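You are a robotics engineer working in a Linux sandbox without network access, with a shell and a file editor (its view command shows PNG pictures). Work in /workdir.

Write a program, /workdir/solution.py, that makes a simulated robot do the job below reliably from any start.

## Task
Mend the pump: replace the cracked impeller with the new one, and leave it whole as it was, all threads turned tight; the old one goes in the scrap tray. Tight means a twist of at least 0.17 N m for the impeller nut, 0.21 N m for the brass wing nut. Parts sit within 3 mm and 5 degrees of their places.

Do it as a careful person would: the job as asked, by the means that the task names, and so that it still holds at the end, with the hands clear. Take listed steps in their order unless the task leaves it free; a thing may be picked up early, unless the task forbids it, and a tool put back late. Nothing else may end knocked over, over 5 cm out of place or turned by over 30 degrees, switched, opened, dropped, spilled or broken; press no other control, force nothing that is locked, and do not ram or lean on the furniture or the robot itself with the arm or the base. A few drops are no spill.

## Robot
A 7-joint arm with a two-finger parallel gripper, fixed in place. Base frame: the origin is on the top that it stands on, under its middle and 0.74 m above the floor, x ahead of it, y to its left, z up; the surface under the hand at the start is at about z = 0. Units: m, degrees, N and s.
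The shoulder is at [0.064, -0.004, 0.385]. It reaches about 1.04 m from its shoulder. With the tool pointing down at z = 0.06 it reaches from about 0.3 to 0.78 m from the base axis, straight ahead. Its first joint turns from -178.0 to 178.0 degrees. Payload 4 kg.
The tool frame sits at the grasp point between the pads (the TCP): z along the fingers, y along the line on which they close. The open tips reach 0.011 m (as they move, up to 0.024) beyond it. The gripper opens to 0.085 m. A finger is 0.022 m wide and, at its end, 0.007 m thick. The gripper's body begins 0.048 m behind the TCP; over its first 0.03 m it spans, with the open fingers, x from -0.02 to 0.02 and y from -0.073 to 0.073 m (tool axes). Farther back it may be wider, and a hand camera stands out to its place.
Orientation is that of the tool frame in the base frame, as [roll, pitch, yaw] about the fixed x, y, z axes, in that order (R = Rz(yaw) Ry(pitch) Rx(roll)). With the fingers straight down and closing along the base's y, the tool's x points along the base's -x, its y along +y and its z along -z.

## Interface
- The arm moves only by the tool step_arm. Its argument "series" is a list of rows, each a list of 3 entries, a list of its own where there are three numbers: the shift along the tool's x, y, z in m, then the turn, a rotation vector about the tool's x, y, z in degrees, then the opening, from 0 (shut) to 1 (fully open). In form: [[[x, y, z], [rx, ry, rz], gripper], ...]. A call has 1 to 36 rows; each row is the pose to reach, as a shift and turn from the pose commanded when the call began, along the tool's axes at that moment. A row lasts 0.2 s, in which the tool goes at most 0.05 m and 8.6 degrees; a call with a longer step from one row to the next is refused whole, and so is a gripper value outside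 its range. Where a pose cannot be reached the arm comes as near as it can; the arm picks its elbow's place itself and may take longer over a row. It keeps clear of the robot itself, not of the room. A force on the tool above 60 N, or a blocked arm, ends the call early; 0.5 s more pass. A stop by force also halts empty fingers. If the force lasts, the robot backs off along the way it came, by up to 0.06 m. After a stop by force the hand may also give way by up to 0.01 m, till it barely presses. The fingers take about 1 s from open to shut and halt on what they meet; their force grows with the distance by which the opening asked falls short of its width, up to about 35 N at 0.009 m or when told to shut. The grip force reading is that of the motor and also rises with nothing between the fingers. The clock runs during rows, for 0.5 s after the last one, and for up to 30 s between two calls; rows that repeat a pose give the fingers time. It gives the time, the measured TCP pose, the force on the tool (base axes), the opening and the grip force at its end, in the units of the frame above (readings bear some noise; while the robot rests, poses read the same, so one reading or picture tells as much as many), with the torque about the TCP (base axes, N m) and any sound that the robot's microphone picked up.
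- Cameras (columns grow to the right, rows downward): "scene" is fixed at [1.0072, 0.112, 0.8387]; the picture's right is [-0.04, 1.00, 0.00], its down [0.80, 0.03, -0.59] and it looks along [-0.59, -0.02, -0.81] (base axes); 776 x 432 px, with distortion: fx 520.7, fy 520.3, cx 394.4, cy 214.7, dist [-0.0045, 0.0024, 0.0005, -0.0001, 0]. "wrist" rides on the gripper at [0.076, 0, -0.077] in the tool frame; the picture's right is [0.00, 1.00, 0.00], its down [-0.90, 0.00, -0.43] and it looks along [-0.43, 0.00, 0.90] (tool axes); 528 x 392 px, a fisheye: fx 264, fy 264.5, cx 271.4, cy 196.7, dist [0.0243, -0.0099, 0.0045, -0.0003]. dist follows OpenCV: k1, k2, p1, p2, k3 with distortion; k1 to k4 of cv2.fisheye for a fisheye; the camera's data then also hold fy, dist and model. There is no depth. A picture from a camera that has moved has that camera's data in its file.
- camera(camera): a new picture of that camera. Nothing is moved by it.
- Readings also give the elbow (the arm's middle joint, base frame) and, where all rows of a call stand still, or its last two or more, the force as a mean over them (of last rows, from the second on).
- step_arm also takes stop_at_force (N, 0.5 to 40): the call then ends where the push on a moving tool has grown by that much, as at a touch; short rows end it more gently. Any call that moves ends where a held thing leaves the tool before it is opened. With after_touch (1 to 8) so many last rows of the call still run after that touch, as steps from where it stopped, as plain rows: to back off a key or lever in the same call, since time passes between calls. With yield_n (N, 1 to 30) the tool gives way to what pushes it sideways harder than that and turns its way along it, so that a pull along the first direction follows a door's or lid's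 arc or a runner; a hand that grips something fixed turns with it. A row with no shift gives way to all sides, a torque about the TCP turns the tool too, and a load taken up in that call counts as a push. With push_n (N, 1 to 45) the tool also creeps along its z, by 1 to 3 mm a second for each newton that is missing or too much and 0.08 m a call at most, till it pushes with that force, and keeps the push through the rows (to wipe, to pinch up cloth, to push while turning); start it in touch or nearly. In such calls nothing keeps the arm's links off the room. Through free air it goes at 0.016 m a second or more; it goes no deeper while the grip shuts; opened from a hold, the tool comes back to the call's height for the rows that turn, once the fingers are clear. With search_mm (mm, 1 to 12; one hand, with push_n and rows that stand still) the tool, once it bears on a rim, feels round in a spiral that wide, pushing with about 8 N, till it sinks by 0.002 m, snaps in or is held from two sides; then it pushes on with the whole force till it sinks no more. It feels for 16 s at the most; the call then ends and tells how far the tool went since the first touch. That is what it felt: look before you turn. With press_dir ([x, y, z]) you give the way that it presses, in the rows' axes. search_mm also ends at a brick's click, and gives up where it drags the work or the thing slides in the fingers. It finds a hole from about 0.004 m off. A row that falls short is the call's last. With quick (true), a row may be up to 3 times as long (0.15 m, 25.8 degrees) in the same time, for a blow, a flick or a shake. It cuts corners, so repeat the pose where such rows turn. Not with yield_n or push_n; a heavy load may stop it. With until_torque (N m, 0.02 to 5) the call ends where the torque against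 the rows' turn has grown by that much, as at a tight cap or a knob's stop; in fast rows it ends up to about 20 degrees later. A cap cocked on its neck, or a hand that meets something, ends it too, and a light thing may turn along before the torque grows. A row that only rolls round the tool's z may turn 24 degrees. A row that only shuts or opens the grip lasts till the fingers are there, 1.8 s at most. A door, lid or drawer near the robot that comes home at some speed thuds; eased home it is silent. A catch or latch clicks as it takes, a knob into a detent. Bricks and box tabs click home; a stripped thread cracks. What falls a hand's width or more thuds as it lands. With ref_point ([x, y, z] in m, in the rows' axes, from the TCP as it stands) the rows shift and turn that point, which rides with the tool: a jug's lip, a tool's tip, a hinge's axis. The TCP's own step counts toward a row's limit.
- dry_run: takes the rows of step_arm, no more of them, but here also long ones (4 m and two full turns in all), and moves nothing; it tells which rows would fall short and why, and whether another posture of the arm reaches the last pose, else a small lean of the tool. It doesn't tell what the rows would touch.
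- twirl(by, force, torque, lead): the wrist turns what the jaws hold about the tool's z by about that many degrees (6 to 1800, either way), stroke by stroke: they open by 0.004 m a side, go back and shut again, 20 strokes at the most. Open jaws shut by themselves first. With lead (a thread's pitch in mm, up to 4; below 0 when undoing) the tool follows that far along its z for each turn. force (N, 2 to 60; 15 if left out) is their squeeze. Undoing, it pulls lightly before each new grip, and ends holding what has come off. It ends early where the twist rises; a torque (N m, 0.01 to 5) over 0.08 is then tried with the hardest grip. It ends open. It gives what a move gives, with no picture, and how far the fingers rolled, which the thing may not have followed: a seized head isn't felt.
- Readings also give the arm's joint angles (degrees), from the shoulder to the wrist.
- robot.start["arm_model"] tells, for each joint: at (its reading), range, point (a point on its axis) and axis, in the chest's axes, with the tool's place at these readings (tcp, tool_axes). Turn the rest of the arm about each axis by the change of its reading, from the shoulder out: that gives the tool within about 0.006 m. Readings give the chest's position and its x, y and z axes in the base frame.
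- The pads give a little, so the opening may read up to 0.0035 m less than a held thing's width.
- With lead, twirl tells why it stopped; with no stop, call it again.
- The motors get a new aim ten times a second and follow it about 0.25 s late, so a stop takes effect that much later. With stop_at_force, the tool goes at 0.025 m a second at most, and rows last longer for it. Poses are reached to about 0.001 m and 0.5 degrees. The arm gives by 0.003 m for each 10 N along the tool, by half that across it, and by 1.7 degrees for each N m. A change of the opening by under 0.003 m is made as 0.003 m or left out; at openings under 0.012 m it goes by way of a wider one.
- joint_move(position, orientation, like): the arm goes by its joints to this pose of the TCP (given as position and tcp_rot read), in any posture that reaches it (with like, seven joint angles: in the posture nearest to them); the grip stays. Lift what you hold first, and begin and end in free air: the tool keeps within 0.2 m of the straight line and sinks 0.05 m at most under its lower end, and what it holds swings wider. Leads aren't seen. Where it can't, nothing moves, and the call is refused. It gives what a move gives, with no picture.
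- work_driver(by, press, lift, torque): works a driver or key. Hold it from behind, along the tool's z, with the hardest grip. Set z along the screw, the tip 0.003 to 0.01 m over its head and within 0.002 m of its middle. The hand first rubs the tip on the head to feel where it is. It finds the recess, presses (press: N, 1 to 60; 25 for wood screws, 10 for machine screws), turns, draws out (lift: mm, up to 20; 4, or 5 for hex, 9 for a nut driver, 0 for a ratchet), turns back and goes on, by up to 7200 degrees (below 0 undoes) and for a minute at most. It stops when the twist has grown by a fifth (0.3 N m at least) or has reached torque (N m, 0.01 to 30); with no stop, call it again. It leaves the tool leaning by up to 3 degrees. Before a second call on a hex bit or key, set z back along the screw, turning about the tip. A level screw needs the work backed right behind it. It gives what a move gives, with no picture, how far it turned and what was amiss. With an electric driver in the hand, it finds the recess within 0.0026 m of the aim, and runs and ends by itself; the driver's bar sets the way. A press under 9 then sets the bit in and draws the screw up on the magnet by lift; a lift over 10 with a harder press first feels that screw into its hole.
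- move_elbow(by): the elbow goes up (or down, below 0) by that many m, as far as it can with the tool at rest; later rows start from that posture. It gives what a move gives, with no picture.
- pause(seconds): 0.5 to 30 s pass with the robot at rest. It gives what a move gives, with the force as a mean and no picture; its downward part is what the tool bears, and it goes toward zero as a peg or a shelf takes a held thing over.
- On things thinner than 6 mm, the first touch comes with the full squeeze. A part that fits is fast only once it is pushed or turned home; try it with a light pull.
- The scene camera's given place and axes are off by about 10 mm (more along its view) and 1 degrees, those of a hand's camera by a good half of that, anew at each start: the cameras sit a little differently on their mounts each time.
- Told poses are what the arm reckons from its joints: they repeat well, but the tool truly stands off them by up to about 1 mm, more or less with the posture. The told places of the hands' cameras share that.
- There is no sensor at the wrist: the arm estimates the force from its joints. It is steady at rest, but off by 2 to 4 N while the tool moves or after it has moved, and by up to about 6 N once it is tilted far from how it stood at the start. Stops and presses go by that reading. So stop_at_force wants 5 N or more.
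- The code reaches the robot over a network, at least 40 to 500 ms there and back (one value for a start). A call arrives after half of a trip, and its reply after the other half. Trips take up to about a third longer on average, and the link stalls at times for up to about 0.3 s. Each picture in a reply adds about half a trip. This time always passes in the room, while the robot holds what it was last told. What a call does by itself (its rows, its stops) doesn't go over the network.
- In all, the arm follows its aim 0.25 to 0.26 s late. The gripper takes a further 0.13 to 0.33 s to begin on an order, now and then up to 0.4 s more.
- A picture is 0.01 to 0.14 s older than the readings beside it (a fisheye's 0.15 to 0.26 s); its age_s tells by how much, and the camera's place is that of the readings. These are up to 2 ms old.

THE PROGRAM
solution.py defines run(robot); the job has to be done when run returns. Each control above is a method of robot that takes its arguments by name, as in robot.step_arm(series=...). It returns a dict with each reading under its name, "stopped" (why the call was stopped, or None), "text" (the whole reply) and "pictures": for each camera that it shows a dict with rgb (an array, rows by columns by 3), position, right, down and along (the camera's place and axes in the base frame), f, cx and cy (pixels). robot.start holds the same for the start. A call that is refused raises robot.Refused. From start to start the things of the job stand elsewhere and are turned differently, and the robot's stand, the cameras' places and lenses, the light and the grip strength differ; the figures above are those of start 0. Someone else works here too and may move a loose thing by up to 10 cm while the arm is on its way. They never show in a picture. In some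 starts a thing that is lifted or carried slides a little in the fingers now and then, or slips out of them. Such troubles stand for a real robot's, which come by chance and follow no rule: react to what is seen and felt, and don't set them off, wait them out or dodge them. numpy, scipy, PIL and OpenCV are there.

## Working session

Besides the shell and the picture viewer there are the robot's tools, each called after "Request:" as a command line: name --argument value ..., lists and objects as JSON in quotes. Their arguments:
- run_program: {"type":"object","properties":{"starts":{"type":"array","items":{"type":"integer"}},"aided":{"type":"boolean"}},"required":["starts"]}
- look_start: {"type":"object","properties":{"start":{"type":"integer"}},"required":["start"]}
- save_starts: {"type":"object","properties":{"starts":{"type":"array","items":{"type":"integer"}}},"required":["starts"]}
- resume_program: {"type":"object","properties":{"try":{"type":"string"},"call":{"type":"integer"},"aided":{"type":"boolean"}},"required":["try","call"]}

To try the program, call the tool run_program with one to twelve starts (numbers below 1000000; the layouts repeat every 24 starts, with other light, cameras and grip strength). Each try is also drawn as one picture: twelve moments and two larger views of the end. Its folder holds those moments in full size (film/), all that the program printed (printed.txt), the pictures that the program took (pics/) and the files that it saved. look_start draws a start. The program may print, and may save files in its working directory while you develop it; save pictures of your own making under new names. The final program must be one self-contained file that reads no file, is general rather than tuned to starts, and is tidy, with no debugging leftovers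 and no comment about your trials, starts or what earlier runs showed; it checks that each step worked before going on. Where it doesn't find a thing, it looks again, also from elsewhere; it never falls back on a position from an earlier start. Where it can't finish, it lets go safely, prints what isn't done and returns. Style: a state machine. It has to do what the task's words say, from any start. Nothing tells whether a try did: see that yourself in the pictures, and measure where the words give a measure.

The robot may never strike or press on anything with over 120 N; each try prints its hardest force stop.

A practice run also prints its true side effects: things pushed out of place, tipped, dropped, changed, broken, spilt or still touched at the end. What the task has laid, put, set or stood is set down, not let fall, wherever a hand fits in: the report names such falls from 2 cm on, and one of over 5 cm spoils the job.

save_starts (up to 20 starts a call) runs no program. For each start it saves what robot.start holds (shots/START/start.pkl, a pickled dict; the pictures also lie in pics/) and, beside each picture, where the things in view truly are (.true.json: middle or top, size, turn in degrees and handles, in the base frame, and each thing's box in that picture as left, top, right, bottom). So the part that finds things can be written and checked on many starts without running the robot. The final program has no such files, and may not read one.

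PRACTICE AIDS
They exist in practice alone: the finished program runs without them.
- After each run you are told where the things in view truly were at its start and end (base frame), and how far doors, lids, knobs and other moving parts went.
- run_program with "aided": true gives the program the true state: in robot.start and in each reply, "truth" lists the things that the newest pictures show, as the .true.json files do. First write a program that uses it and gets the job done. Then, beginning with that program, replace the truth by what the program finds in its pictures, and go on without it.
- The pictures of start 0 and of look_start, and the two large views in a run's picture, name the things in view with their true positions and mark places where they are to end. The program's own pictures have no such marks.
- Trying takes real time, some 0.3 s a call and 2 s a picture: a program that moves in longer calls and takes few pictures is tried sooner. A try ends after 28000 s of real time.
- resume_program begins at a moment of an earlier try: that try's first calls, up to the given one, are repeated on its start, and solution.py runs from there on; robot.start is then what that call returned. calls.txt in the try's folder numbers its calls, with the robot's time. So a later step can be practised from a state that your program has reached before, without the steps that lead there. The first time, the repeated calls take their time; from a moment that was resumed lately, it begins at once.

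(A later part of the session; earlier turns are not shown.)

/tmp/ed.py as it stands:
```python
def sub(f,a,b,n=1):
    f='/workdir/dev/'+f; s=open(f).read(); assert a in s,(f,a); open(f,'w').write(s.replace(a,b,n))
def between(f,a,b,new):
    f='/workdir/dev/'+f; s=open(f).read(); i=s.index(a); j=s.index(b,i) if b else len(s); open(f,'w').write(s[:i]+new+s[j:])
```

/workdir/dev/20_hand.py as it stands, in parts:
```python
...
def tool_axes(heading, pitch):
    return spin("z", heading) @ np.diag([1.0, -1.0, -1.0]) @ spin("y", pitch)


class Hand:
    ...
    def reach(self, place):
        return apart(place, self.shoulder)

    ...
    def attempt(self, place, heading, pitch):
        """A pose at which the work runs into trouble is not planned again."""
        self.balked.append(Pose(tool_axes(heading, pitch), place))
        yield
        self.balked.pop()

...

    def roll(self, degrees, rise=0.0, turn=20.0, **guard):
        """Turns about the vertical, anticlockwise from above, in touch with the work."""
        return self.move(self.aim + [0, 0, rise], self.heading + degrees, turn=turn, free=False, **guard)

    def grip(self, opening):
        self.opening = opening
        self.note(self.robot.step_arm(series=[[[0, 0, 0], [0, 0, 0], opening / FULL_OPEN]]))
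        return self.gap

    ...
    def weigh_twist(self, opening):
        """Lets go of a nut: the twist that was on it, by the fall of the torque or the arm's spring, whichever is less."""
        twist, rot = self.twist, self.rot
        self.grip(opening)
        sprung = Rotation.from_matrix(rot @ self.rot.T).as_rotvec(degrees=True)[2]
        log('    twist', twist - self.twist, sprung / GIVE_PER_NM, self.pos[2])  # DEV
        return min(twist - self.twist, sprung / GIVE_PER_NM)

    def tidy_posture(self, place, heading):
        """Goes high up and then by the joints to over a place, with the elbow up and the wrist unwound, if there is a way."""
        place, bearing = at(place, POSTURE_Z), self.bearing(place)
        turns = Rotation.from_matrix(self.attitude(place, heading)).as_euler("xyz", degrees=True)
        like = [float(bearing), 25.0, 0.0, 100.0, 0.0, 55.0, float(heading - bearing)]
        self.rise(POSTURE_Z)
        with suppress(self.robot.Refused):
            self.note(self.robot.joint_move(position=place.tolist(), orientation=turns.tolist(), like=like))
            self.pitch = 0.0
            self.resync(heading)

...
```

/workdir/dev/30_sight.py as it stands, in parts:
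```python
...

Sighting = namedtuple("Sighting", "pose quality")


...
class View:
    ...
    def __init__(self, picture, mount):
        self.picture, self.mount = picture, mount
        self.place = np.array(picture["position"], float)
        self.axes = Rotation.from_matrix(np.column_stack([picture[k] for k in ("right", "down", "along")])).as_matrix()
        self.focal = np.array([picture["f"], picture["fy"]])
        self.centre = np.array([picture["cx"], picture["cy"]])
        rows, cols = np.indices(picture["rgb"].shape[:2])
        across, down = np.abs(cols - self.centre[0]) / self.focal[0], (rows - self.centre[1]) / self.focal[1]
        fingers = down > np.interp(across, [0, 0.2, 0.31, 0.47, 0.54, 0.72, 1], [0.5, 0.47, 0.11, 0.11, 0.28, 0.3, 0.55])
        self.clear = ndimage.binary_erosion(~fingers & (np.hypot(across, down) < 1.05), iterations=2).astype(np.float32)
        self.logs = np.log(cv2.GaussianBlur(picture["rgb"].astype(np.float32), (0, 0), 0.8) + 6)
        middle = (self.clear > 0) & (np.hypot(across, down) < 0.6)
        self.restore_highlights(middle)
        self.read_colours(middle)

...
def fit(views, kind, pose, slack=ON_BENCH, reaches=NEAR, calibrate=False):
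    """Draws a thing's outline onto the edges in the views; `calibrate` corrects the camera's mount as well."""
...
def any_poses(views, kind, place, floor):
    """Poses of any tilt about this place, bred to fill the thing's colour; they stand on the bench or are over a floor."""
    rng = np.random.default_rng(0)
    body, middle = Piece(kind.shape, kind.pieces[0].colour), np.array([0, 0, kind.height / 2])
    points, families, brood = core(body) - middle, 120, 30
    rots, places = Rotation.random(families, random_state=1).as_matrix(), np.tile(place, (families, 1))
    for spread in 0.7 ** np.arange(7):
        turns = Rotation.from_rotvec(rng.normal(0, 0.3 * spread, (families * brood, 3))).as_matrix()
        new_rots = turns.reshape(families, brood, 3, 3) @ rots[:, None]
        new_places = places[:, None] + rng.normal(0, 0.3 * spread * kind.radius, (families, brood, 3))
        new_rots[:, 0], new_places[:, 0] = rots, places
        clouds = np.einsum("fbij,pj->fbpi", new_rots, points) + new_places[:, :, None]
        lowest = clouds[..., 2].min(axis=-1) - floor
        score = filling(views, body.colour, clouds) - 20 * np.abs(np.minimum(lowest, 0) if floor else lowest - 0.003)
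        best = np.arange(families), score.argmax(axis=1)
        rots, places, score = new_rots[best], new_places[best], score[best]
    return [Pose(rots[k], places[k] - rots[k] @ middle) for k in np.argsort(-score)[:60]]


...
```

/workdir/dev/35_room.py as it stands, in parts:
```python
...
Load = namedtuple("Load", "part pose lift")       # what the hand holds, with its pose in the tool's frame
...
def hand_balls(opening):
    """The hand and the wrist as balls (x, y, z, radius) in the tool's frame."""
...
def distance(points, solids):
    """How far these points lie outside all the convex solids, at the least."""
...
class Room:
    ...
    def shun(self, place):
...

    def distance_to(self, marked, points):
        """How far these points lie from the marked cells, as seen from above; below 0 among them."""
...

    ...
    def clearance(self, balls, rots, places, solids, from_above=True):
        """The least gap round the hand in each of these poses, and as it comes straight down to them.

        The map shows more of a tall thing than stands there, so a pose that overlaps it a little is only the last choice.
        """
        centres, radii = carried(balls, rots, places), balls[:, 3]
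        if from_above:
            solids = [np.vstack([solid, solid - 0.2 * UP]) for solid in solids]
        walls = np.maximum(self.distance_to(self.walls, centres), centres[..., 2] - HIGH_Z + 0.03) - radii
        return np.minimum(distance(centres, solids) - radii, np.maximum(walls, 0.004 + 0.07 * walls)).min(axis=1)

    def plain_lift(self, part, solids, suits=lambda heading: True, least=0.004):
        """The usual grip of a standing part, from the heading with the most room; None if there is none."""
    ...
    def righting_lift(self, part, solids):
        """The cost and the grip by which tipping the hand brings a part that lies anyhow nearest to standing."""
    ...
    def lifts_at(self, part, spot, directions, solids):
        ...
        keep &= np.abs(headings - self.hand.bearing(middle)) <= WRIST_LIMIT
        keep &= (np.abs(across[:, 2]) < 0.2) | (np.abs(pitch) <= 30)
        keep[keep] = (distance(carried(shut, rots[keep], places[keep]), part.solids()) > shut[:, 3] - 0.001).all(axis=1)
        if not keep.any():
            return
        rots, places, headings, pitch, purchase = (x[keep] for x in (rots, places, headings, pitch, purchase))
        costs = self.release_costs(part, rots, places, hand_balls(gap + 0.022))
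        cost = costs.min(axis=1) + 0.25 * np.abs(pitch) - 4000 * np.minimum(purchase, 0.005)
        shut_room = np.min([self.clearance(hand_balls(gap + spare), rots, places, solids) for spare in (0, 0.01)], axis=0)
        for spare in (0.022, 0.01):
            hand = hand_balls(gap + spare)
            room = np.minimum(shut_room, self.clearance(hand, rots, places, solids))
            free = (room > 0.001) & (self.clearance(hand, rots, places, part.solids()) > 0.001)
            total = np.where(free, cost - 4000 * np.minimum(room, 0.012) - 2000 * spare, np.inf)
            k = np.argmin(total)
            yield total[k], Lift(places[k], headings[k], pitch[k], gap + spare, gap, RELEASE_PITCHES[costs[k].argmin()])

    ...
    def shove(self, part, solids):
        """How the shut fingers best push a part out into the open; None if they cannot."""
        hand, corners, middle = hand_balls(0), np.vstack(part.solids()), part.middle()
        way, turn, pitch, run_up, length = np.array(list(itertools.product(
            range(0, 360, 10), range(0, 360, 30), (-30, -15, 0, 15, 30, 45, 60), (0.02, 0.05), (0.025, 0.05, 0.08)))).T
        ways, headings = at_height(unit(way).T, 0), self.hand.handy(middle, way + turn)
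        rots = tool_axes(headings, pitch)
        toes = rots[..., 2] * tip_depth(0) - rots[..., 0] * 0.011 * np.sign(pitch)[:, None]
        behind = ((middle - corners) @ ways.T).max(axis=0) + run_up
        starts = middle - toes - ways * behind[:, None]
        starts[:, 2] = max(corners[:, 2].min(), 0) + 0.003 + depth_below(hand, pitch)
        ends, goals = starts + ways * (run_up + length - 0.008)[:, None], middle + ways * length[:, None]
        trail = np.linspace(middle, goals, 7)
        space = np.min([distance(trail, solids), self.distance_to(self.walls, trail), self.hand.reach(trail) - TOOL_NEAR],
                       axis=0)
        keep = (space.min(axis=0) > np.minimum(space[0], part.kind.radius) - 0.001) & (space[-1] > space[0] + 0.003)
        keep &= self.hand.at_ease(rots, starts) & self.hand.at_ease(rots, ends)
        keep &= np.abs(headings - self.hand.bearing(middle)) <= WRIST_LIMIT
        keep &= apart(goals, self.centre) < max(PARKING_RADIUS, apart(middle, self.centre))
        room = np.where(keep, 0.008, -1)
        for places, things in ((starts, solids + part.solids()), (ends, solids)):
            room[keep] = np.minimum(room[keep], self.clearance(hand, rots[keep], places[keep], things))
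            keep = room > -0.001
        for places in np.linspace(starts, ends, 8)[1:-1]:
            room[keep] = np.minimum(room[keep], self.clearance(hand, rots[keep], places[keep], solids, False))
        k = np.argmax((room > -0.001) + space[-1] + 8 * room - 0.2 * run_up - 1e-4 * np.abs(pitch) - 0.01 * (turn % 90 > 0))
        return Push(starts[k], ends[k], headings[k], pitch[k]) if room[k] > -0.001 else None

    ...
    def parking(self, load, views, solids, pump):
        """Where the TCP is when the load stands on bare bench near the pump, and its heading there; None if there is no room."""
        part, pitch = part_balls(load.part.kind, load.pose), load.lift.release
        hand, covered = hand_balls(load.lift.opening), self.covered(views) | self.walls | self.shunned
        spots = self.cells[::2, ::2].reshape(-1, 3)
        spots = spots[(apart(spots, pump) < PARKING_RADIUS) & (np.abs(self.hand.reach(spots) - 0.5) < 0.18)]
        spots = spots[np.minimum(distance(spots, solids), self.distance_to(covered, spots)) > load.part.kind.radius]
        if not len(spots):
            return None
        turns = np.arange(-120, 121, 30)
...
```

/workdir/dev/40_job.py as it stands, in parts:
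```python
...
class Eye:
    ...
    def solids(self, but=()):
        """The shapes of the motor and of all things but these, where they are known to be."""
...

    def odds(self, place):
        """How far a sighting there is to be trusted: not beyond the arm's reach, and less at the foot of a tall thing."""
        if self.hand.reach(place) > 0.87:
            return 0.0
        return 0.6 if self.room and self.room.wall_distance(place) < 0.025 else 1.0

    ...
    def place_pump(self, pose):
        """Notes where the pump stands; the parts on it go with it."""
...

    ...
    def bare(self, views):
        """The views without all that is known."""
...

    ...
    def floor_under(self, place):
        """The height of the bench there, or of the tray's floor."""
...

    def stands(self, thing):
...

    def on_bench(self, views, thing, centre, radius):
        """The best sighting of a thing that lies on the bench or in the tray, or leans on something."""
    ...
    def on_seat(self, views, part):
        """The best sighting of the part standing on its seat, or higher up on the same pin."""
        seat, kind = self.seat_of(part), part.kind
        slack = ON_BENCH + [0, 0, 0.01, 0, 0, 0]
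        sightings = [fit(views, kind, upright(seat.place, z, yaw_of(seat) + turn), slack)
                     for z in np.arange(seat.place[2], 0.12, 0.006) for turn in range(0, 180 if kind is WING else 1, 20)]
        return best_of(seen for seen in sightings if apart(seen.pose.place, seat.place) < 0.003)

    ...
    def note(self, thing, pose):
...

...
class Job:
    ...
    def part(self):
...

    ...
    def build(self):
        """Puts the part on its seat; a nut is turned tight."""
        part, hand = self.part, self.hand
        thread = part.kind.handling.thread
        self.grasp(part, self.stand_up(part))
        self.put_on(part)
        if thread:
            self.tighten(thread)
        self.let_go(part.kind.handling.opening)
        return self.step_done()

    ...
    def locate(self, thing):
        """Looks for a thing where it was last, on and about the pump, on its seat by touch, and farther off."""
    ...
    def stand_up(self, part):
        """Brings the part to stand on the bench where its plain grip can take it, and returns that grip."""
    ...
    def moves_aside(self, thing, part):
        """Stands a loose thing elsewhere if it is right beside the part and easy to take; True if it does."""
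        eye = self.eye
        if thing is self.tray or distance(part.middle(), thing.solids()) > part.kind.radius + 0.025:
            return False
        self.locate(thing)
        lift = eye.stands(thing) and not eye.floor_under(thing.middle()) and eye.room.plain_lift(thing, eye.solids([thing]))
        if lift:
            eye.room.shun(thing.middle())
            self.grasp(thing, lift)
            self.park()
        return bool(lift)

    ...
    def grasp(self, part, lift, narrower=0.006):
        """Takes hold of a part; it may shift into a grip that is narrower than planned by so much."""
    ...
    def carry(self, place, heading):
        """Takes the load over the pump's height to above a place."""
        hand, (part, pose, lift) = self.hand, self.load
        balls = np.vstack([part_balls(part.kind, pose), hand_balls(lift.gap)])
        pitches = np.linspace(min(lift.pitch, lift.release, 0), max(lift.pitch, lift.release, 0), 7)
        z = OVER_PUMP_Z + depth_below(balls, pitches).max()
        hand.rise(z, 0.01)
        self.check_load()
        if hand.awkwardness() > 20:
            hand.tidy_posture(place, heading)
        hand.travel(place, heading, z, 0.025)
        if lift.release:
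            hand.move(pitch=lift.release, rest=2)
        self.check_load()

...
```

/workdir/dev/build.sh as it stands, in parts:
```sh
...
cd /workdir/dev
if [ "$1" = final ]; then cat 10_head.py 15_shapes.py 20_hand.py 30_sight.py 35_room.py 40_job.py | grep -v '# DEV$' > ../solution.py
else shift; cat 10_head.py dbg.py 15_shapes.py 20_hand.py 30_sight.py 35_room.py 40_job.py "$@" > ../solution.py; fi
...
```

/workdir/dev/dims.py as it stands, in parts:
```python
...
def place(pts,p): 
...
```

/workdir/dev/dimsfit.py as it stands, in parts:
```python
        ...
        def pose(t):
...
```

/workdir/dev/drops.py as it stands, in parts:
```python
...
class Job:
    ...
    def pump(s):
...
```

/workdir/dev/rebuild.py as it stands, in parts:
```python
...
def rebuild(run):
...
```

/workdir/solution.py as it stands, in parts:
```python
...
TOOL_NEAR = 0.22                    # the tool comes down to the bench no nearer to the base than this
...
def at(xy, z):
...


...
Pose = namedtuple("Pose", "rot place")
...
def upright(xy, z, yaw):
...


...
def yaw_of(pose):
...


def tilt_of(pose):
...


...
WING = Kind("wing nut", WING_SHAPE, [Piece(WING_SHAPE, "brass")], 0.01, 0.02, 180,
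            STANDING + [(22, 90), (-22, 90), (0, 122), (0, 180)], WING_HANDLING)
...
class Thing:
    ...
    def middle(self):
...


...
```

```bash
cd /workdir && python3 - <<'E'
exec(open('/workdir/dev/ed.py').read())
between('20_hand.py','    def roll(self','    def grip(self','')
sub('20_hand.py','''"""Lets go of a nut: the twist that was on it, by the fall of the torque or the arm's spring, whichever is less."""''','''"""Lets go of a nut and gives the twist that was on it: the lesser of the torque's fall and the arm's spring."""''')
sub('20_hand.py','''"""Goes high up and then by the joints to over a place, with the elbow up and the wrist unwound, if there is a way."""''','''"""Goes high up, then by the joints to over a place, elbow up and wrist unwound, if there is a way."""''')
sub('30_sight.py','''        fingers = down > np.interp(across, [0, 0.2, 0.31, 0.47, 0.54, 0.72, 1], [0.5, 0.47, 0.11, 0.11, 0.28, 0.3, 0.55])
''','''        fingers = down > np.interp(across, *FINGERS_IN_VIEW)
''')
sub('30_sight.py','''
Sighting = namedtuple''','''FINGERS_IN_VIEW = (0, 0.2, 0.31, 0.47, 0.54, 0.72, 1), (0.5, 0.47, 0.11, 0.11, 0.28, 0.3, 0.55)     # their upper edge

Sighting = namedtuple''')
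sub('30_sight.py','''"""Poses of any tilt about this place, bred to fill the thing's colour; they stand on the bench or are over a floor."""''','''"""Poses of any tilt about this place, bred to fill the thing's colour, on the bench or else above a floor."""''')
sub('35_room.py','''        The map shows more of a tall thing than stands there, so a pose that overlaps it a little is only the last choice.''','''        The map shows more of a tall thing than stands there, so a pose that overlaps it a little is the last choice.''')
sub('35_room.py','''        shut_room = np.min([self.clearance(hand_balls(gap + spare), rots, places, solids) for spare in (0, 0.01)], axis=0)
''','''        closing = np.minimum(*(self.clearance(hand_balls(gap + spare), rots, places, solids) for spare in (0, 0.01)))
''')
sub('35_room.py','np.minimum(shut_room, self','np.minimum(closing, self')
sub('35_room.py','''        space = np.min([distance(trail, solids), self.distance_to(self.walls, trail), self.hand.reach(trail) - TOOL_NEAR],
                       axis=0)
''','''        space = np.min([distance(trail, solids), self.distance_to(self.walls, trail),
                        self.hand.reach(trail) - TOOL_NEAR], axis=0)
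''')
sub('35_room.py','''        k = np.argmax((room > -0.001) + space[-1] + 8 * room - 0.2 * run_up - 1e-4 * np.abs(pitch) - 0.01 * (turn % 90 > 0))
''','''        cost = 0.2 * run_up + 1e-4 * np.abs(pitch) + 0.01 * (turn % 90 > 0)
        k = np.argmax((room > -0.001) + space[-1] + 8 * room - cost)
''')
sub('35_room.py','''"""Where the TCP is when the load stands on bare bench near the pump, and its heading there; None if there is no room."""''','''"""The TCP's place and heading when the load stands on bare bench near the pump; None if there is no room."""''')
sub('40_job.py','''"""How far a sighting there is to be trusted: not beyond the arm's reach, and less at the foot of a tall thing."""''','''"""How far a sighting there is trusted: not beyond the arm's reach, and less at the foot of a tall thing."""''')
sub('40_job.py','''        sightings = [fit(views, kind, upright(seat.place, z, yaw_of(seat) + turn), slack)
                     for z in np.arange(seat.place[2], 0.12, 0.006) for turn in range(0, 180 if kind is WING else 1, 20)]
''','''        turns = range(0, 180, 20) if kind is WING else [0]
        sightings = [fit(views, kind, upright(seat.place, z, yaw_of(seat) + turn), slack)
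                     for z in np.arange(seat.place[2], 0.12, 0.006) for turn in turns]
''')
sub('40_job.py','''        if thing is self.tray or distance(part.middle(), thing.solids()) > part.kind.radius + 0.025:
            return False
        self.locate(thing)
        lift = eye.stands(thing) and not eye.floor_under(thing.middle()) and eye.room.plain_lift(thing, eye.solids([thing]))
''','''        if distance(part.middle(), thing.solids()) > part.kind.radius + 0.025 or eye.floor_under(thing.middle()):
            return False
        self.locate(thing)
        lift = eye.stands(thing) and eye.room.plain_lift(thing, eye.solids(but=[thing]))
''')
sub('40_job.py','''        part, hand = self.part, self.hand
        thread = part.kind.handling.thread
        self.grasp(part, self.stand_up(part))''','''        part = self.part
        thread = part.kind.handling.thread
        self.grasp(part, self.stand_up(part))''')
sub('40_job.py','''        hand, (part, pose, lift) = self.hand, self.load
        with hand.attempt(place, heading, lift.release):''','''        hand, (part, _, lift) = self.hand, self.load
        with hand.attempt(place, heading, lift.release):''')
E
dev/build.sh final && awk 'length>120 {print FILENAME": "FNR": "length": "$0}' solution.py
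cat > dev/t_aside.py <<'E'
exec(open('/workdir/dev/rebuild.py').read())
job=rebuild('030_start171'); eye=job.eye
eye.place_pump(upright(np.array([0.531,0.198,0]),0,yaw_of(eye.pump)+2))
w1,w2,housing,nut,old,tray,new=eye.things
for t in (w1,w2,housing,nut,old): t.fitted=False
vs=job.views(114,115)
for t,c in ((housing,(0.673,0.059)),(old,(0.621,0.095)),(nut,(0.448,0.023)),(w1,(0.515,-0.005))):
    t.pose=None
for t,c in ((housing,(0.673,0.059)),(old,(0.621,0.095)),(nut,(0.448,0.023)),(w1,(0.515,-0.005))):
    s=eye.on_bench(vs,t,at(c,0),0.04); eye.note(t,s.pose); print(t.kind.name,s.quality,t.middle(),tilt_of(t.pose))
w2.pose=upright((0.549,0.304),0,0)
for t in eye.things:
    if t is not old: print(t.kind.name, distance(old.middle(),t.solids()), eye.floor_under(t.middle()))
lift=eye.room.plain_lift(housing,eye.solids(but=[housing])); print(lift)
rot = tool_axes(lift.heading, lift.pitch); pose = Pose(rot.T @ housing.pose.rot, (housing.pose.place - lift.place) @ rot)
job.hand.pos=lift.place; eye.room.shun(housing.middle()); eye.pump_views=job.views(92,93)
sp=eye.room.parking(Load(housing,pose,lift),eye.bare(eye.pump_views),eye.solids(but=[housing]),eye.pump.place); print(sp)
r=tool_axes(sp[1],0); housing.pose=Pose(r@pose.rot,sp[0]+r@pose.place)
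print(eye.room.righting_lift(old,eye.solids(but=[old])))
E
OMP_NUM_THREADS=1 python3 dev/t_aside.py
```

```text
1622 ../solution.py
housing 0.77878934 [0.66981618 0.0419331  0.026     ] 0.0
cracked impeller 0.71825373 [0.62223761 0.09394252 0.01663685] 140.99999999999997
impeller nut 0.91038114 [0.4486738  0.02255273 0.0075    ] 0.0
wing nut 0.7230888 [ 0.51466462 -0.00624665  0.01      ] 0.0
wing nut 0.0997825068131476 0.0
wing nut 0.20225747808872246 0.0
housing 0.023456895228737173 0.0
impeller nut 0.1615638104960126 0.0
scrap tray 0.15657931066879666 0.004
new impeller 0.1265202121744933 0.0
Lift(place=array([0.66981618, 0.0419331 , 0.057     ]), heading=np.float64(-11.990276420301313), pitch=0, opening=0.072, gap=0.0422, release=0)
(array([0.7092, 0.1637, 0.057 ]), np.float64(-45.86412262834891))
(np.float64(32.60000000000002), Lift(place=array([0.61533323, 0.09444333, 0.03934835]), heading=np.float64(-4.148638269120971), pitch=np.float64(0.0), opening=np.float64(0.07799999999999999), gap=np.float64(0.055999999999999994), release=np.int64(0)))
```

Request:
run_program --starts '[192,193,194,195,196,197,198,199,200,201,202,203]' --aided false

```text
start 192: the program ran to its end; ended at 1362 s after 381 calls; force stops 0; side effects: none; picture: runs/031_start192/film.png
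truly, at the start (base frame, m): impeller middle [0.319, 0.01, 0.013], turned -90.0 degrees; pump housing middle [0.48, 0.142, 0.104], turned 45.0 degrees; impeller nut middle [0.468, 0.154, 0.116], turned 45.0 degrees; brass wing nut middle [0.424, 0.11, 0.12], turned 45.0 degrees; brass wing nut middle [0.512, 0.198, 0.12], turned 45.0 degrees; scrap tray inside top [0.641, 0.334, 0.004], turned 41.0 degrees; pump motor middle [0.462, 0.16, 0.061], turned 45.0 degrees; drain pump leaflet middle [0.286, 0.367, 0.133], turned 29.0 degrees
truly, at the end (base frame, m): pump housing middle [0.48, 0.143, 0.104], turned 45.0 degrees; impeller nut middle [0.468, 0.154, 0.116], turned -149.0 degrees; brass wing nut middle [0.424, 0.111, 0.12], turned -58.0 degrees; brass wing nut middle [0.512, 0.198, 0.12], turned -58.0 degrees; cracked impeller middle [0.641, 0.334, 0.017], turned 60.0 degrees; scrap tray inside top [0.641, 0.334, 0.004], turned 41.0 degrees; pump motor middle [0.463, 0.16, 0.061], turned 45.0 degrees; drain pump leaflet middle [0.286, 0.367, 0.133], turned 29.0 degrees; scrap tray middle [0.641, 0.334, 0.016], turned 41.0 degrees
The pump is mended and tight; the cracked impeller is in the scrap tray.

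start 193: the program ran to its end; ended at 1271 s after 382 calls; force stops 0; side effects: none; picture: runs/031_start193/film.png
truly, at the start (base frame, m): impeller middle [0.376, -0.135, 0.013], turned -4.0 degrees; pump housing middle [0.551, 0.142, 0.104], turned 45.0 degrees; impeller nut middle [0.539, 0.154, 0.116], turned 45.0 degrees; brass wing nut middle [0.495, 0.11, 0.12], turned 45.0 degrees; brass wing nut middle [0.583, 0.198, 0.12], turned 45.0 degrees; scrap tray inside top [0.712, 0.334, 0.004], turned 41.0 degrees; pump motor middle [0.533, 0.16, 0.061], turned 45.0 degrees
truly, at the end (base frame, m): pump housing middle [0.551, 0.142, 0.104], turned 45.0 degrees; impeller nut middle [0.538, 0.154, 0.116], turned -154.0 degrees; brass wing nut middle [0.494, 0.11, 0.12], turned -61.0 degrees; brass wing nut middle [0.582, 0.198, 0.12], turned -60.0 degrees; cracked impeller middle [0.713, 0.336, 0.017], turned 57.0 degrees; scrap tray inside top [0.712, 0.334, 0.004], turned 41.0 degrees; pump motor middle [0.533, 0.16, 0.061], turned 45.0 degrees; drain pump leaflet middle [0.429, 0.456, 0.133], turned 32.0 degrees; scrap tray middle [0.712, 0.334, 0.016], turned 41.0 degrees
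The pump is mended and tight; the cracked impeller is in the scrap tray.

start 194: the program ran to its end; ended at 1283 s after 457 calls; force stops 0; side effects: pump nut on the floor; picture: runs/031_start194/film.png
truly, at the start (base frame, m): impeller middle [0.423, 0.078, 0.013], turned -37.0 degrees; pump housing middle [0.516, 0.177, 0.104], turned 45.0 degrees; brass wing nut middle [0.46, 0.146, 0.12], turned 45.0 degrees; brass wing nut middle [0.547, 0.233, 0.12], turned 45.0 degrees; scrap tray inside top [0.677, 0.37, 0.004], turned 41.0 degrees; drain pump leaflet middle [0.264, 0.3, 0.133], turned 42.0 degrees
truly, at the end (base frame, m): impeller middle [0.423, 0.078, 0.013], turned -37.0 degrees; pump housing middle [0.648, 0.069, 0.026], turned 54.0 degrees; brass wing nut middle [0.514, 0.04, 0.01], turned -175.0 degrees; brass wing nut middle [0.654, 0.2, 0.01], turned -162.0 degrees; cracked impeller middle [0.504, 0.19, 0.097], turned 45.0 degrees; scrap tray inside top [0.677, 0.37, 0.004], turned 41.0 degrees; pump motor middle [0.498, 0.195, 0.061], turned 45.0 degrees
Trouble in strip: the move ended early: stopped in row 6: the held thing left the tool
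Trouble in recover: the impeller nut is nowhere to be seen
Trouble in recover: the impeller nut is nowhere to be seen
Trouble in recover: the impeller nut is nowhere to be seen
Trouble in recover: the impeller nut is nowhere to be seen
Trouble in recover: the impeller nut is nowhere to be seen
Trouble in recover: the impeller nut is nowhere to be seen
Not done: strip the impeller nut, scrap the cracked impeller, build the new impeller, build the impeller nut, build the housing, build the wing nut, build the wing nut

start 195: the program ran to its end; ended at 1262 s after 376 calls; force stops 0; side effects: none; picture: runs/031_start195/film.png
truly, at the start (base frame, m): impeller middle [0.507, -0.059, 0.013], turned 67.0 degrees; pump housing middle [0.551, 0.142, 0.104], turned 45.0 degrees; impeller nut middle [0.539, 0.154, 0.116], turned 45.0 degrees; brass wing nut middle [0.495, 0.11, 0.12], turned 45.0 degrees; brass wing nut middle [0.583, 0.198, 0.12], turned 45.0 degrees; scrap tray inside top [0.712, 0.334, 0.004], turned 41.0 degrees; drain pump leaflet middle [0.402, 0.426, 0.133], turned 48.0 degrees; pump motor middle [0.533, 0.16, 0.061], turned 45.0 degrees
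truly, at the end (base frame, m): pump housing middle [0.551, 0.143, 0.104], turned 44.0 degrees; impeller nut middle [0.539, 0.155, 0.116], turned 40.0 degrees; brass wing nut middle [0.494, 0.111, 0.12], turned -67.0 degrees; brass wing nut middle [0.583, 0.198, 0.12], turned -61.0 degrees; cracked impeller middle [0.714, 0.336, 0.017], turned 57.0 degrees; scrap tray inside top [0.712, 0.334, 0.004], turned 41.0 degrees; pump motor middle [0.533, 0.16, 0.061], turned 44.0 degrees; drain pump leaflet middle [0.402, 0.426, 0.133], turned 48.0 degrees; scrap tray middle [0.712, 0.334, 0.016], turned 41.0 degrees
The pump is mended and tight; the cracked impeller is in the scrap tray.

start 196: the program ran to its end; ended at 1194 s after 364 calls; force stops 0; side effects: none; picture: runs/031_start196/film.png
truly, at the start (base frame, m): impeller middle [0.371, 0.125, 0.013], turned -174.0 degrees; pump housing middle [0.48, 0.213, 0.104], turned 45.0 degrees; impeller nut middle [0.468, 0.225, 0.116], turned 45.0 degrees; brass wing nut middle [0.424, 0.181, 0.12], turned 45.0 degrees; brass wing nut middle [0.512, 0.269, 0.12], turned 45.0 degrees; scrap tray inside top [0.641, 0.405, 0.004], turned 41.0 degrees; drain pump leaflet middle [0.352, 0.493, 0.133], turned 42.0 degrees; pump motor middle [0.462, 0.231, 0.061], turned 45.0 degrees; scrap tray middle [0.641, 0.405, 0.016], turned 41.0 degrees
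truly, at the end (base frame, m): pump housing middle [0.481, 0.214, 0.104], turned 45.0 degrees; impeller nut middle [0.468, 0.225, 0.116], turned -142.0 degrees; brass wing nut middle [0.424, 0.181, 0.12], turned -59.0 degrees; brass wing nut middle [0.512, 0.269, 0.12], turned -57.0 degrees; cracked impeller middle [0.642, 0.406, 0.017], turned 65.0 degrees; scrap tray inside top [0.641, 0.405, 0.004], turned 41.0 degrees; pump motor middle [0.462, 0.231, 0.061], turned 45.0 degrees; drain pump leaflet middle [0.352, 0.493, 0.133], turned 42.0 degrees; scrap tray middle [0.641, 0.405, 0.016], turned 41.0 degrees
The pump is mended and tight; the cracked impeller is in the scrap tray.

start 197: the program ran to its end; ended at 1245 s after 374 calls; force stops 0; side effects: none; picture: runs/031_start197/film.png
truly, at the start (base frame, m): impeller middle [0.449, 0.386, 0.013], turned 178.0 degrees; pump housing middle [0.339, 0.49, 0.104], turned 90.0 degrees; brass wing nut middle [0.322, 0.428, 0.12], turned 90.0 degrees; brass wing nut middle [0.322, 0.552, 0.12], turned 90.0 degrees; scrap tray inside top [0.317, 0.74, 0.004], turned 86.0 degrees; drain pump leaflet middle [0.03, 0.55, 0.133], turned 80.0 degrees; pump motor middle [0.314, 0.49, 0.061], turned 90.0 degrees
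truly, at the end (base frame, m): impeller middle [0.321, 0.49, 0.096], turned -150.0 degrees; pump housing middle [0.339, 0.491, 0.104], turned 90.0 degrees; impeller nut middle [0.322, 0.49, 0.116], turned -103.0 degrees; brass wing nut middle [0.322, 0.428, 0.12], turned -29.0 degrees; brass wing nut middle [0.321, 0.552, 0.12], turned -17.0 degrees; cracked impeller middle [0.319, 0.744, 0.017], turned 101.0 degrees; scrap tray inside top [0.317, 0.74, 0.004], turned 86.0 degrees; pump motor middle [0.314, 0.49, 0.061], turned 90.0 degrees; drain pump leaflet middle [0.03, 0.55, 0.133], turned 80.0 degrees; scrap tray middle [0.317, 0.74, 0.016], turned 86.0 degrees
The pump is mended and tight; the cracked impeller is in the scrap tray.

start 198: the program ran to its end; ended at 1271 s after 373 calls; force stops 0; side effects: none; picture: runs/031_start198/film.png
truly, at the start (base frame, m): impeller middle [0.455, -0.136, 0.013], turned 37.0 degrees; pump housing middle [0.551, 0.142, 0.104], turned 45.0 degrees; impeller nut middle [0.539, 0.154, 0.116], turned 45.0 degrees; brass wing nut middle [0.495, 0.11, 0.12], turned 45.0 degrees; brass wing nut middle [0.583, 0.198, 0.12], turned 45.0 degrees; scrap tray inside top [0.712, 0.334, 0.004], turned 41.0 degrees; drain pump leaflet middle [0.316, 0.376, 0.133], turned 44.0 degrees; pump motor middle [0.533, 0.16, 0.061], turned 45.0 degrees
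truly, at the end (base frame, m): pump housing middle [0.551, 0.141, 0.104], turned 45.0 degrees; impeller nut middle [0.539, 0.154, 0.116], turned -159.0 degrees; brass wing nut middle [0.494, 0.11, 0.12], turned -67.0 degrees; brass wing nut middle [0.583, 0.197, 0.12], turned -61.0 degrees; cracked impeller middle [0.713, 0.334, 0.017], turned 57.0 degrees; scrap tray inside top [0.712, 0.334, 0.004], turned 41.0 degrees; pump motor middle [0.533, 0.16, 0.061], turned 45.0 degrees; drain pump leaflet middle [0.316, 0.376, 0.133], turned 44.0 degrees; scrap tray middle [0.712, 0.334, 0.016], turned 41.0 degrees
The pump is mended and tight; the cracked impeller is in the scrap tray.

start 199: the program ran to its end; ended at 1235 s after 362 calls; force stops 0; side effects: none; picture: runs/031_start199/film.png
truly, at the start (base frame, m): impeller middle [0.428, -0.069, 0.013], turned -74.0 degrees; pump housing middle [0.551, 0.142, 0.104], turned 45.0 degrees; impeller nut middle [0.539, 0.154, 0.116], turned 45.0 degrees; brass wing nut middle [0.495, 0.11, 0.12], turned 45.0 degrees; brass wing nut middle [0.583, 0.198, 0.12], turned 45.0 degrees; scrap tray inside top [0.712, 0.334, 0.004], turned 41.0 degrees; pump motor middle [0.533, 0.16, 0.061], turned 45.0 degrees
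truly, at the end (base frame, m): pump housing middle [0.552, 0.141, 0.104], turned 45.0 degrees; impeller nut middle [0.539, 0.154, 0.116], turned -158.0 degrees; brass wing nut middle [0.495, 0.11, 0.12], turned -89.0 degrees; brass wing nut middle [0.582, 0.198, 0.12], turned -61.0 degrees; cracked impeller middle [0.713, 0.334, 0.017], turned 57.0 degrees; scrap tray inside top [0.712, 0.334, 0.004], turned 41.0 degrees; pump motor middle [0.533, 0.16, 0.061], turned 45.0 degrees; drain pump leaflet middle [0.358, 0.353, 0.133], turned 64.0 degrees; scrap tray middle [0.712, 0.334, 0.016], turned 41.0 degrees
The pump is mended and tight; the cracked impeller is in the scrap tray.

start 200: the program ran to its end; ended at 1283 s after 385 calls; force stops 0; side effects: none; picture: runs/031_start200/film.png
truly, at the start (base frame, m): impeller middle [0.14, -0.22, 0.013], turned 28.0 degrees; pump housing middle [0.49, -0.289, 0.104], turned 0.0 degrees; impeller nut middle [0.49, -0.272, 0.116], turned 0.0 degrees; brass wing nut middle [0.428, -0.272, 0.12], turned 0.0 degrees; brass wing nut middle [0.552, -0.272, 0.12], turned 0.0 degrees; scrap tray inside top [0.74, -0.267, 0.004], turned -4.0 degrees
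truly, at the end (base frame, m): pump housing middle [0.489, -0.289, 0.104], turned 0.0 degrees; impeller nut middle [0.49, -0.272, 0.116], turned 151.0 degrees; brass wing nut middle [0.428, -0.272, 0.12], turned -118.0 degrees; brass wing nut middle [0.552, -0.272, 0.12], turned -114.0 degrees; cracked impeller middle [0.741, -0.267, 0.017], turned 9.0 degrees; scrap tray inside top [0.74, -0.267, 0.004], turned -4.0 degrees; pump motor middle [0.49, -0.264, 0.061], turned 0.0 degrees; scrap tray middle [0.74, -0.267, 0.016], turned -4.0 degrees; drain pump leaflet middle [0.588, 0.045, 0.133], turned -5.0 degrees
The pump is mended and tight; the cracked impeller is in the scrap tray.

start 201: the program ran to its end; ended at 1490 s after 486 calls; force stops 0; side effects: none; picture: runs/031_start201/film.png
truly, at the start (base frame, m): impeller middle [0.416, 0.327, 0.013], turned -69.0 degrees; pump housing middle [0.289, 0.39, 0.104], turned 90.0 degrees; impeller nut middle [0.272, 0.39, 0.116], turned 90.0 degrees; brass wing nut middle [0.272, 0.328, 0.12], turned 90.0 degrees; brass wing nut middle [0.272, 0.452, 0.12], turned 90.0 degrees; scrap tray inside top [0.293, 0.549, 0.004], turned -3.0 degrees
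truly, at the end (base frame, m): impeller middle [0.272, 0.391, 0.096], turned -30.0 degrees; pump housing middle [0.29, 0.391, 0.104], turned 90.0 degrees; impeller nut middle [0.272, 0.39, 0.116], turned -172.0 degrees; brass wing nut middle [0.272, 0.328, 0.12], turned 153.0 degrees; brass wing nut middle [0.272, 0.452, 0.12], turned 163.0 degrees; cracked impeller middle [0.293, 0.55, 0.017], turned 97.0 degrees; scrap tray inside top [0.293, 0.549, 0.004], turned -3.0 degrees; pump motor middle [0.264, 0.39, 0.061], turned 90.0 degrees; scrap tray middle [0.293, 0.549, 0.016], turned -3.0 degrees; drain pump leaflet middle [-0.026, 0.465, 0.133], turned 94.0 degrees
Trouble in strip: the move ended early: stopped in row 7: the held thing left the tool
Trouble in build: the move ended early: stopped in row 12: the held thing left the tool
Trouble in recover: the fingers missed the wing nut
Trouble in recover: the fingers missed the wing nut
The pump is mended and tight; the cracked impeller is in the scrap tray.

start 202: the program ran to its end; ended at 1253 s after 397 calls; force stops 0; side effects: none; picture: runs/031_start202/film.png
truly, at the start (base frame, m): impeller middle [0.357, -0.112, 0.013], turned -14.0 degrees; pump housing middle [0.49, -0.089, 0.104], turned 0.0 degrees; impeller nut middle [0.49, -0.072, 0.116], turned 0.0 degrees; brass wing nut middle [0.428, -0.072, 0.12], turned 0.0 degrees; brass wing nut middle [0.552, -0.072, 0.12], turned 0.0 degrees; cracked impeller middle [0.49, -0.072, 0.097], turned 0.0 degrees; scrap tray inside top [0.74, -0.067, 0.004], turned -4.0 degrees; pump motor middle [0.49, -0.064, 0.061], turned 0.0 degrees; scrap tray middle [0.74, -0.067, 0.016], turned -4.0 degrees; drain pump leaflet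 middle [0.36, 0.296, 0.133], turned -8.0 degrees
truly, at the end (base frame, m): pump housing middle [0.49, -0.09, 0.104], turned 0.0 degrees; impeller nut middle [0.49, -0.072, 0.116], turned 143.0 degrees; brass wing nut middle [0.428, -0.072, 0.12], turned -93.0 degrees; brass wing nut middle [0.552, -0.072, 0.12], turned -94.0 degrees; cracked impeller middle [0.741, -0.068, 0.017], turned 24.0 degrees; scrap tray inside top [0.74, -0.067, 0.004], turned -4.0 degrees; pump motor middle [0.49, -0.064, 0.061], turned 0.0 degrees; scrap tray middle [0.74, -0.067, 0.016], turned -4.0 degrees
Trouble in strip: the move ended early: stopped in row 1: the held thing left the tool
The pump is mended and tight; the cracked impeller is in the scrap tray.

start 203: the program ran to its end; ended at 1292 s after 374 calls; force stops 0; side effects: none; picture: runs/031_start203/film.png
truly, at the start (base frame, m): impeller middle [0.335, 0.332, 0.013], turned 126.0 degrees; pump housing middle [0.289, 0.49, 0.104], turned 90.0 degrees; impeller nut middle [0.272, 0.49, 0.116], turned 90.0 degrees; brass wing nut middle [0.272, 0.428, 0.12], turned 90.0 degrees; brass wing nut middle [0.272, 0.552, 0.12], turned 90.0 degrees; scrap tray inside top [0.267, 0.74, 0.004], turned 86.0 degrees; drain pump leaflet middle [-0.056, 0.463, 0.133], turned 106.0 degrees; pump motor middle [0.264, 0.49, 0.061], turned 90.0 degrees
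truly, at the end (base frame, m): pump housing middle [0.29, 0.49, 0.104], turned 90.0 degrees; impeller nut middle [0.272, 0.491, 0.116], turned -106.0 degrees; brass wing nut middle [0.272, 0.429, 0.12], turned -42.0 degrees; brass wing nut middle [0.273, 0.553, 0.12], turned -6.0 degrees; cracked impeller middle [0.269, 0.746, 0.017], turned 105.0 degrees; scrap tray inside top [0.267, 0.74, 0.004], turned 86.0 degrees; pump motor middle [0.264, 0.491, 0.061], turned 90.0 degrees; scrap tray middle [0.267, 0.74, 0.016], turned 86.0 degrees; drain pump leaflet middle [-0.056, 0.463, 0.133], turned 106.0 degrees
Trouble in survey: the move ended early: stopped in row 2: the arm was blocked (arm near the robot's body)
Trouble in survey: the move ended early: stopped in row 2: the arm was blocked (arm near the robot's body)
The pump is mended and tight; the cracked impeller is in the scrap tray.
```

View /workdir/runs/031_start194/film.png

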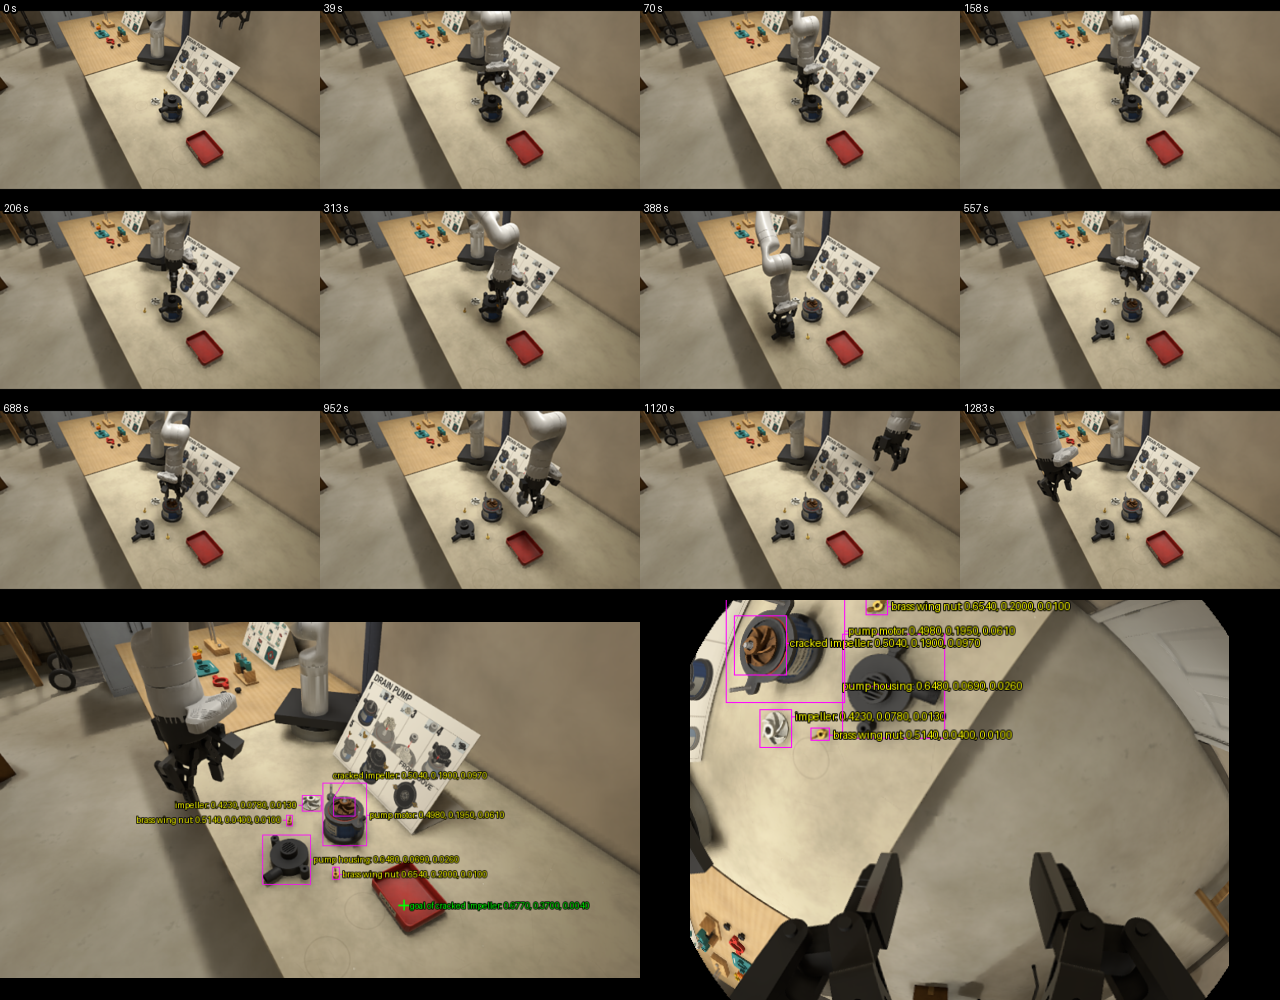

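```bash
cd /workdir && cp solution.py /tmp/final_031.py; head -30 runs/031_start203/calls.txt | cut -c1-260; grep -n -B6 -A4 "left the tool" runs/031_start194/calls.txt | cut -c1-260
```

```text
1 1.0 s step_arm
2 2.1 s step_arm
3 3.5 s step_arm
4 8.2 s joint_move
5 9.6 s step_arm
6 9.9 s camera
7 13.3 s step_arm
8 14.9 s step_arm
9 15.2 s camera
10 19.6 s step_arm
11 19.9 s camera
12 26.7 s step_arm
13 27.0 s camera
14 33.1 s step_arm
15 35.1 s step_arm
16 35.4 s camera
17 39.8 s step_arm
18 40.2 s camera
19 44.7 s step_arm
20 45.0 s camera
21 51.9 s step_arm
22 54.1 s step_arm
23 54.5 s camera
24 60.4 s step_arm
25 60.7 s camera
26 63.2 s step_arm
27 67.2 s step_arm
28 68.5 s step_arm
29 71.3 s step_arm
30 73.3 s step_arm
```

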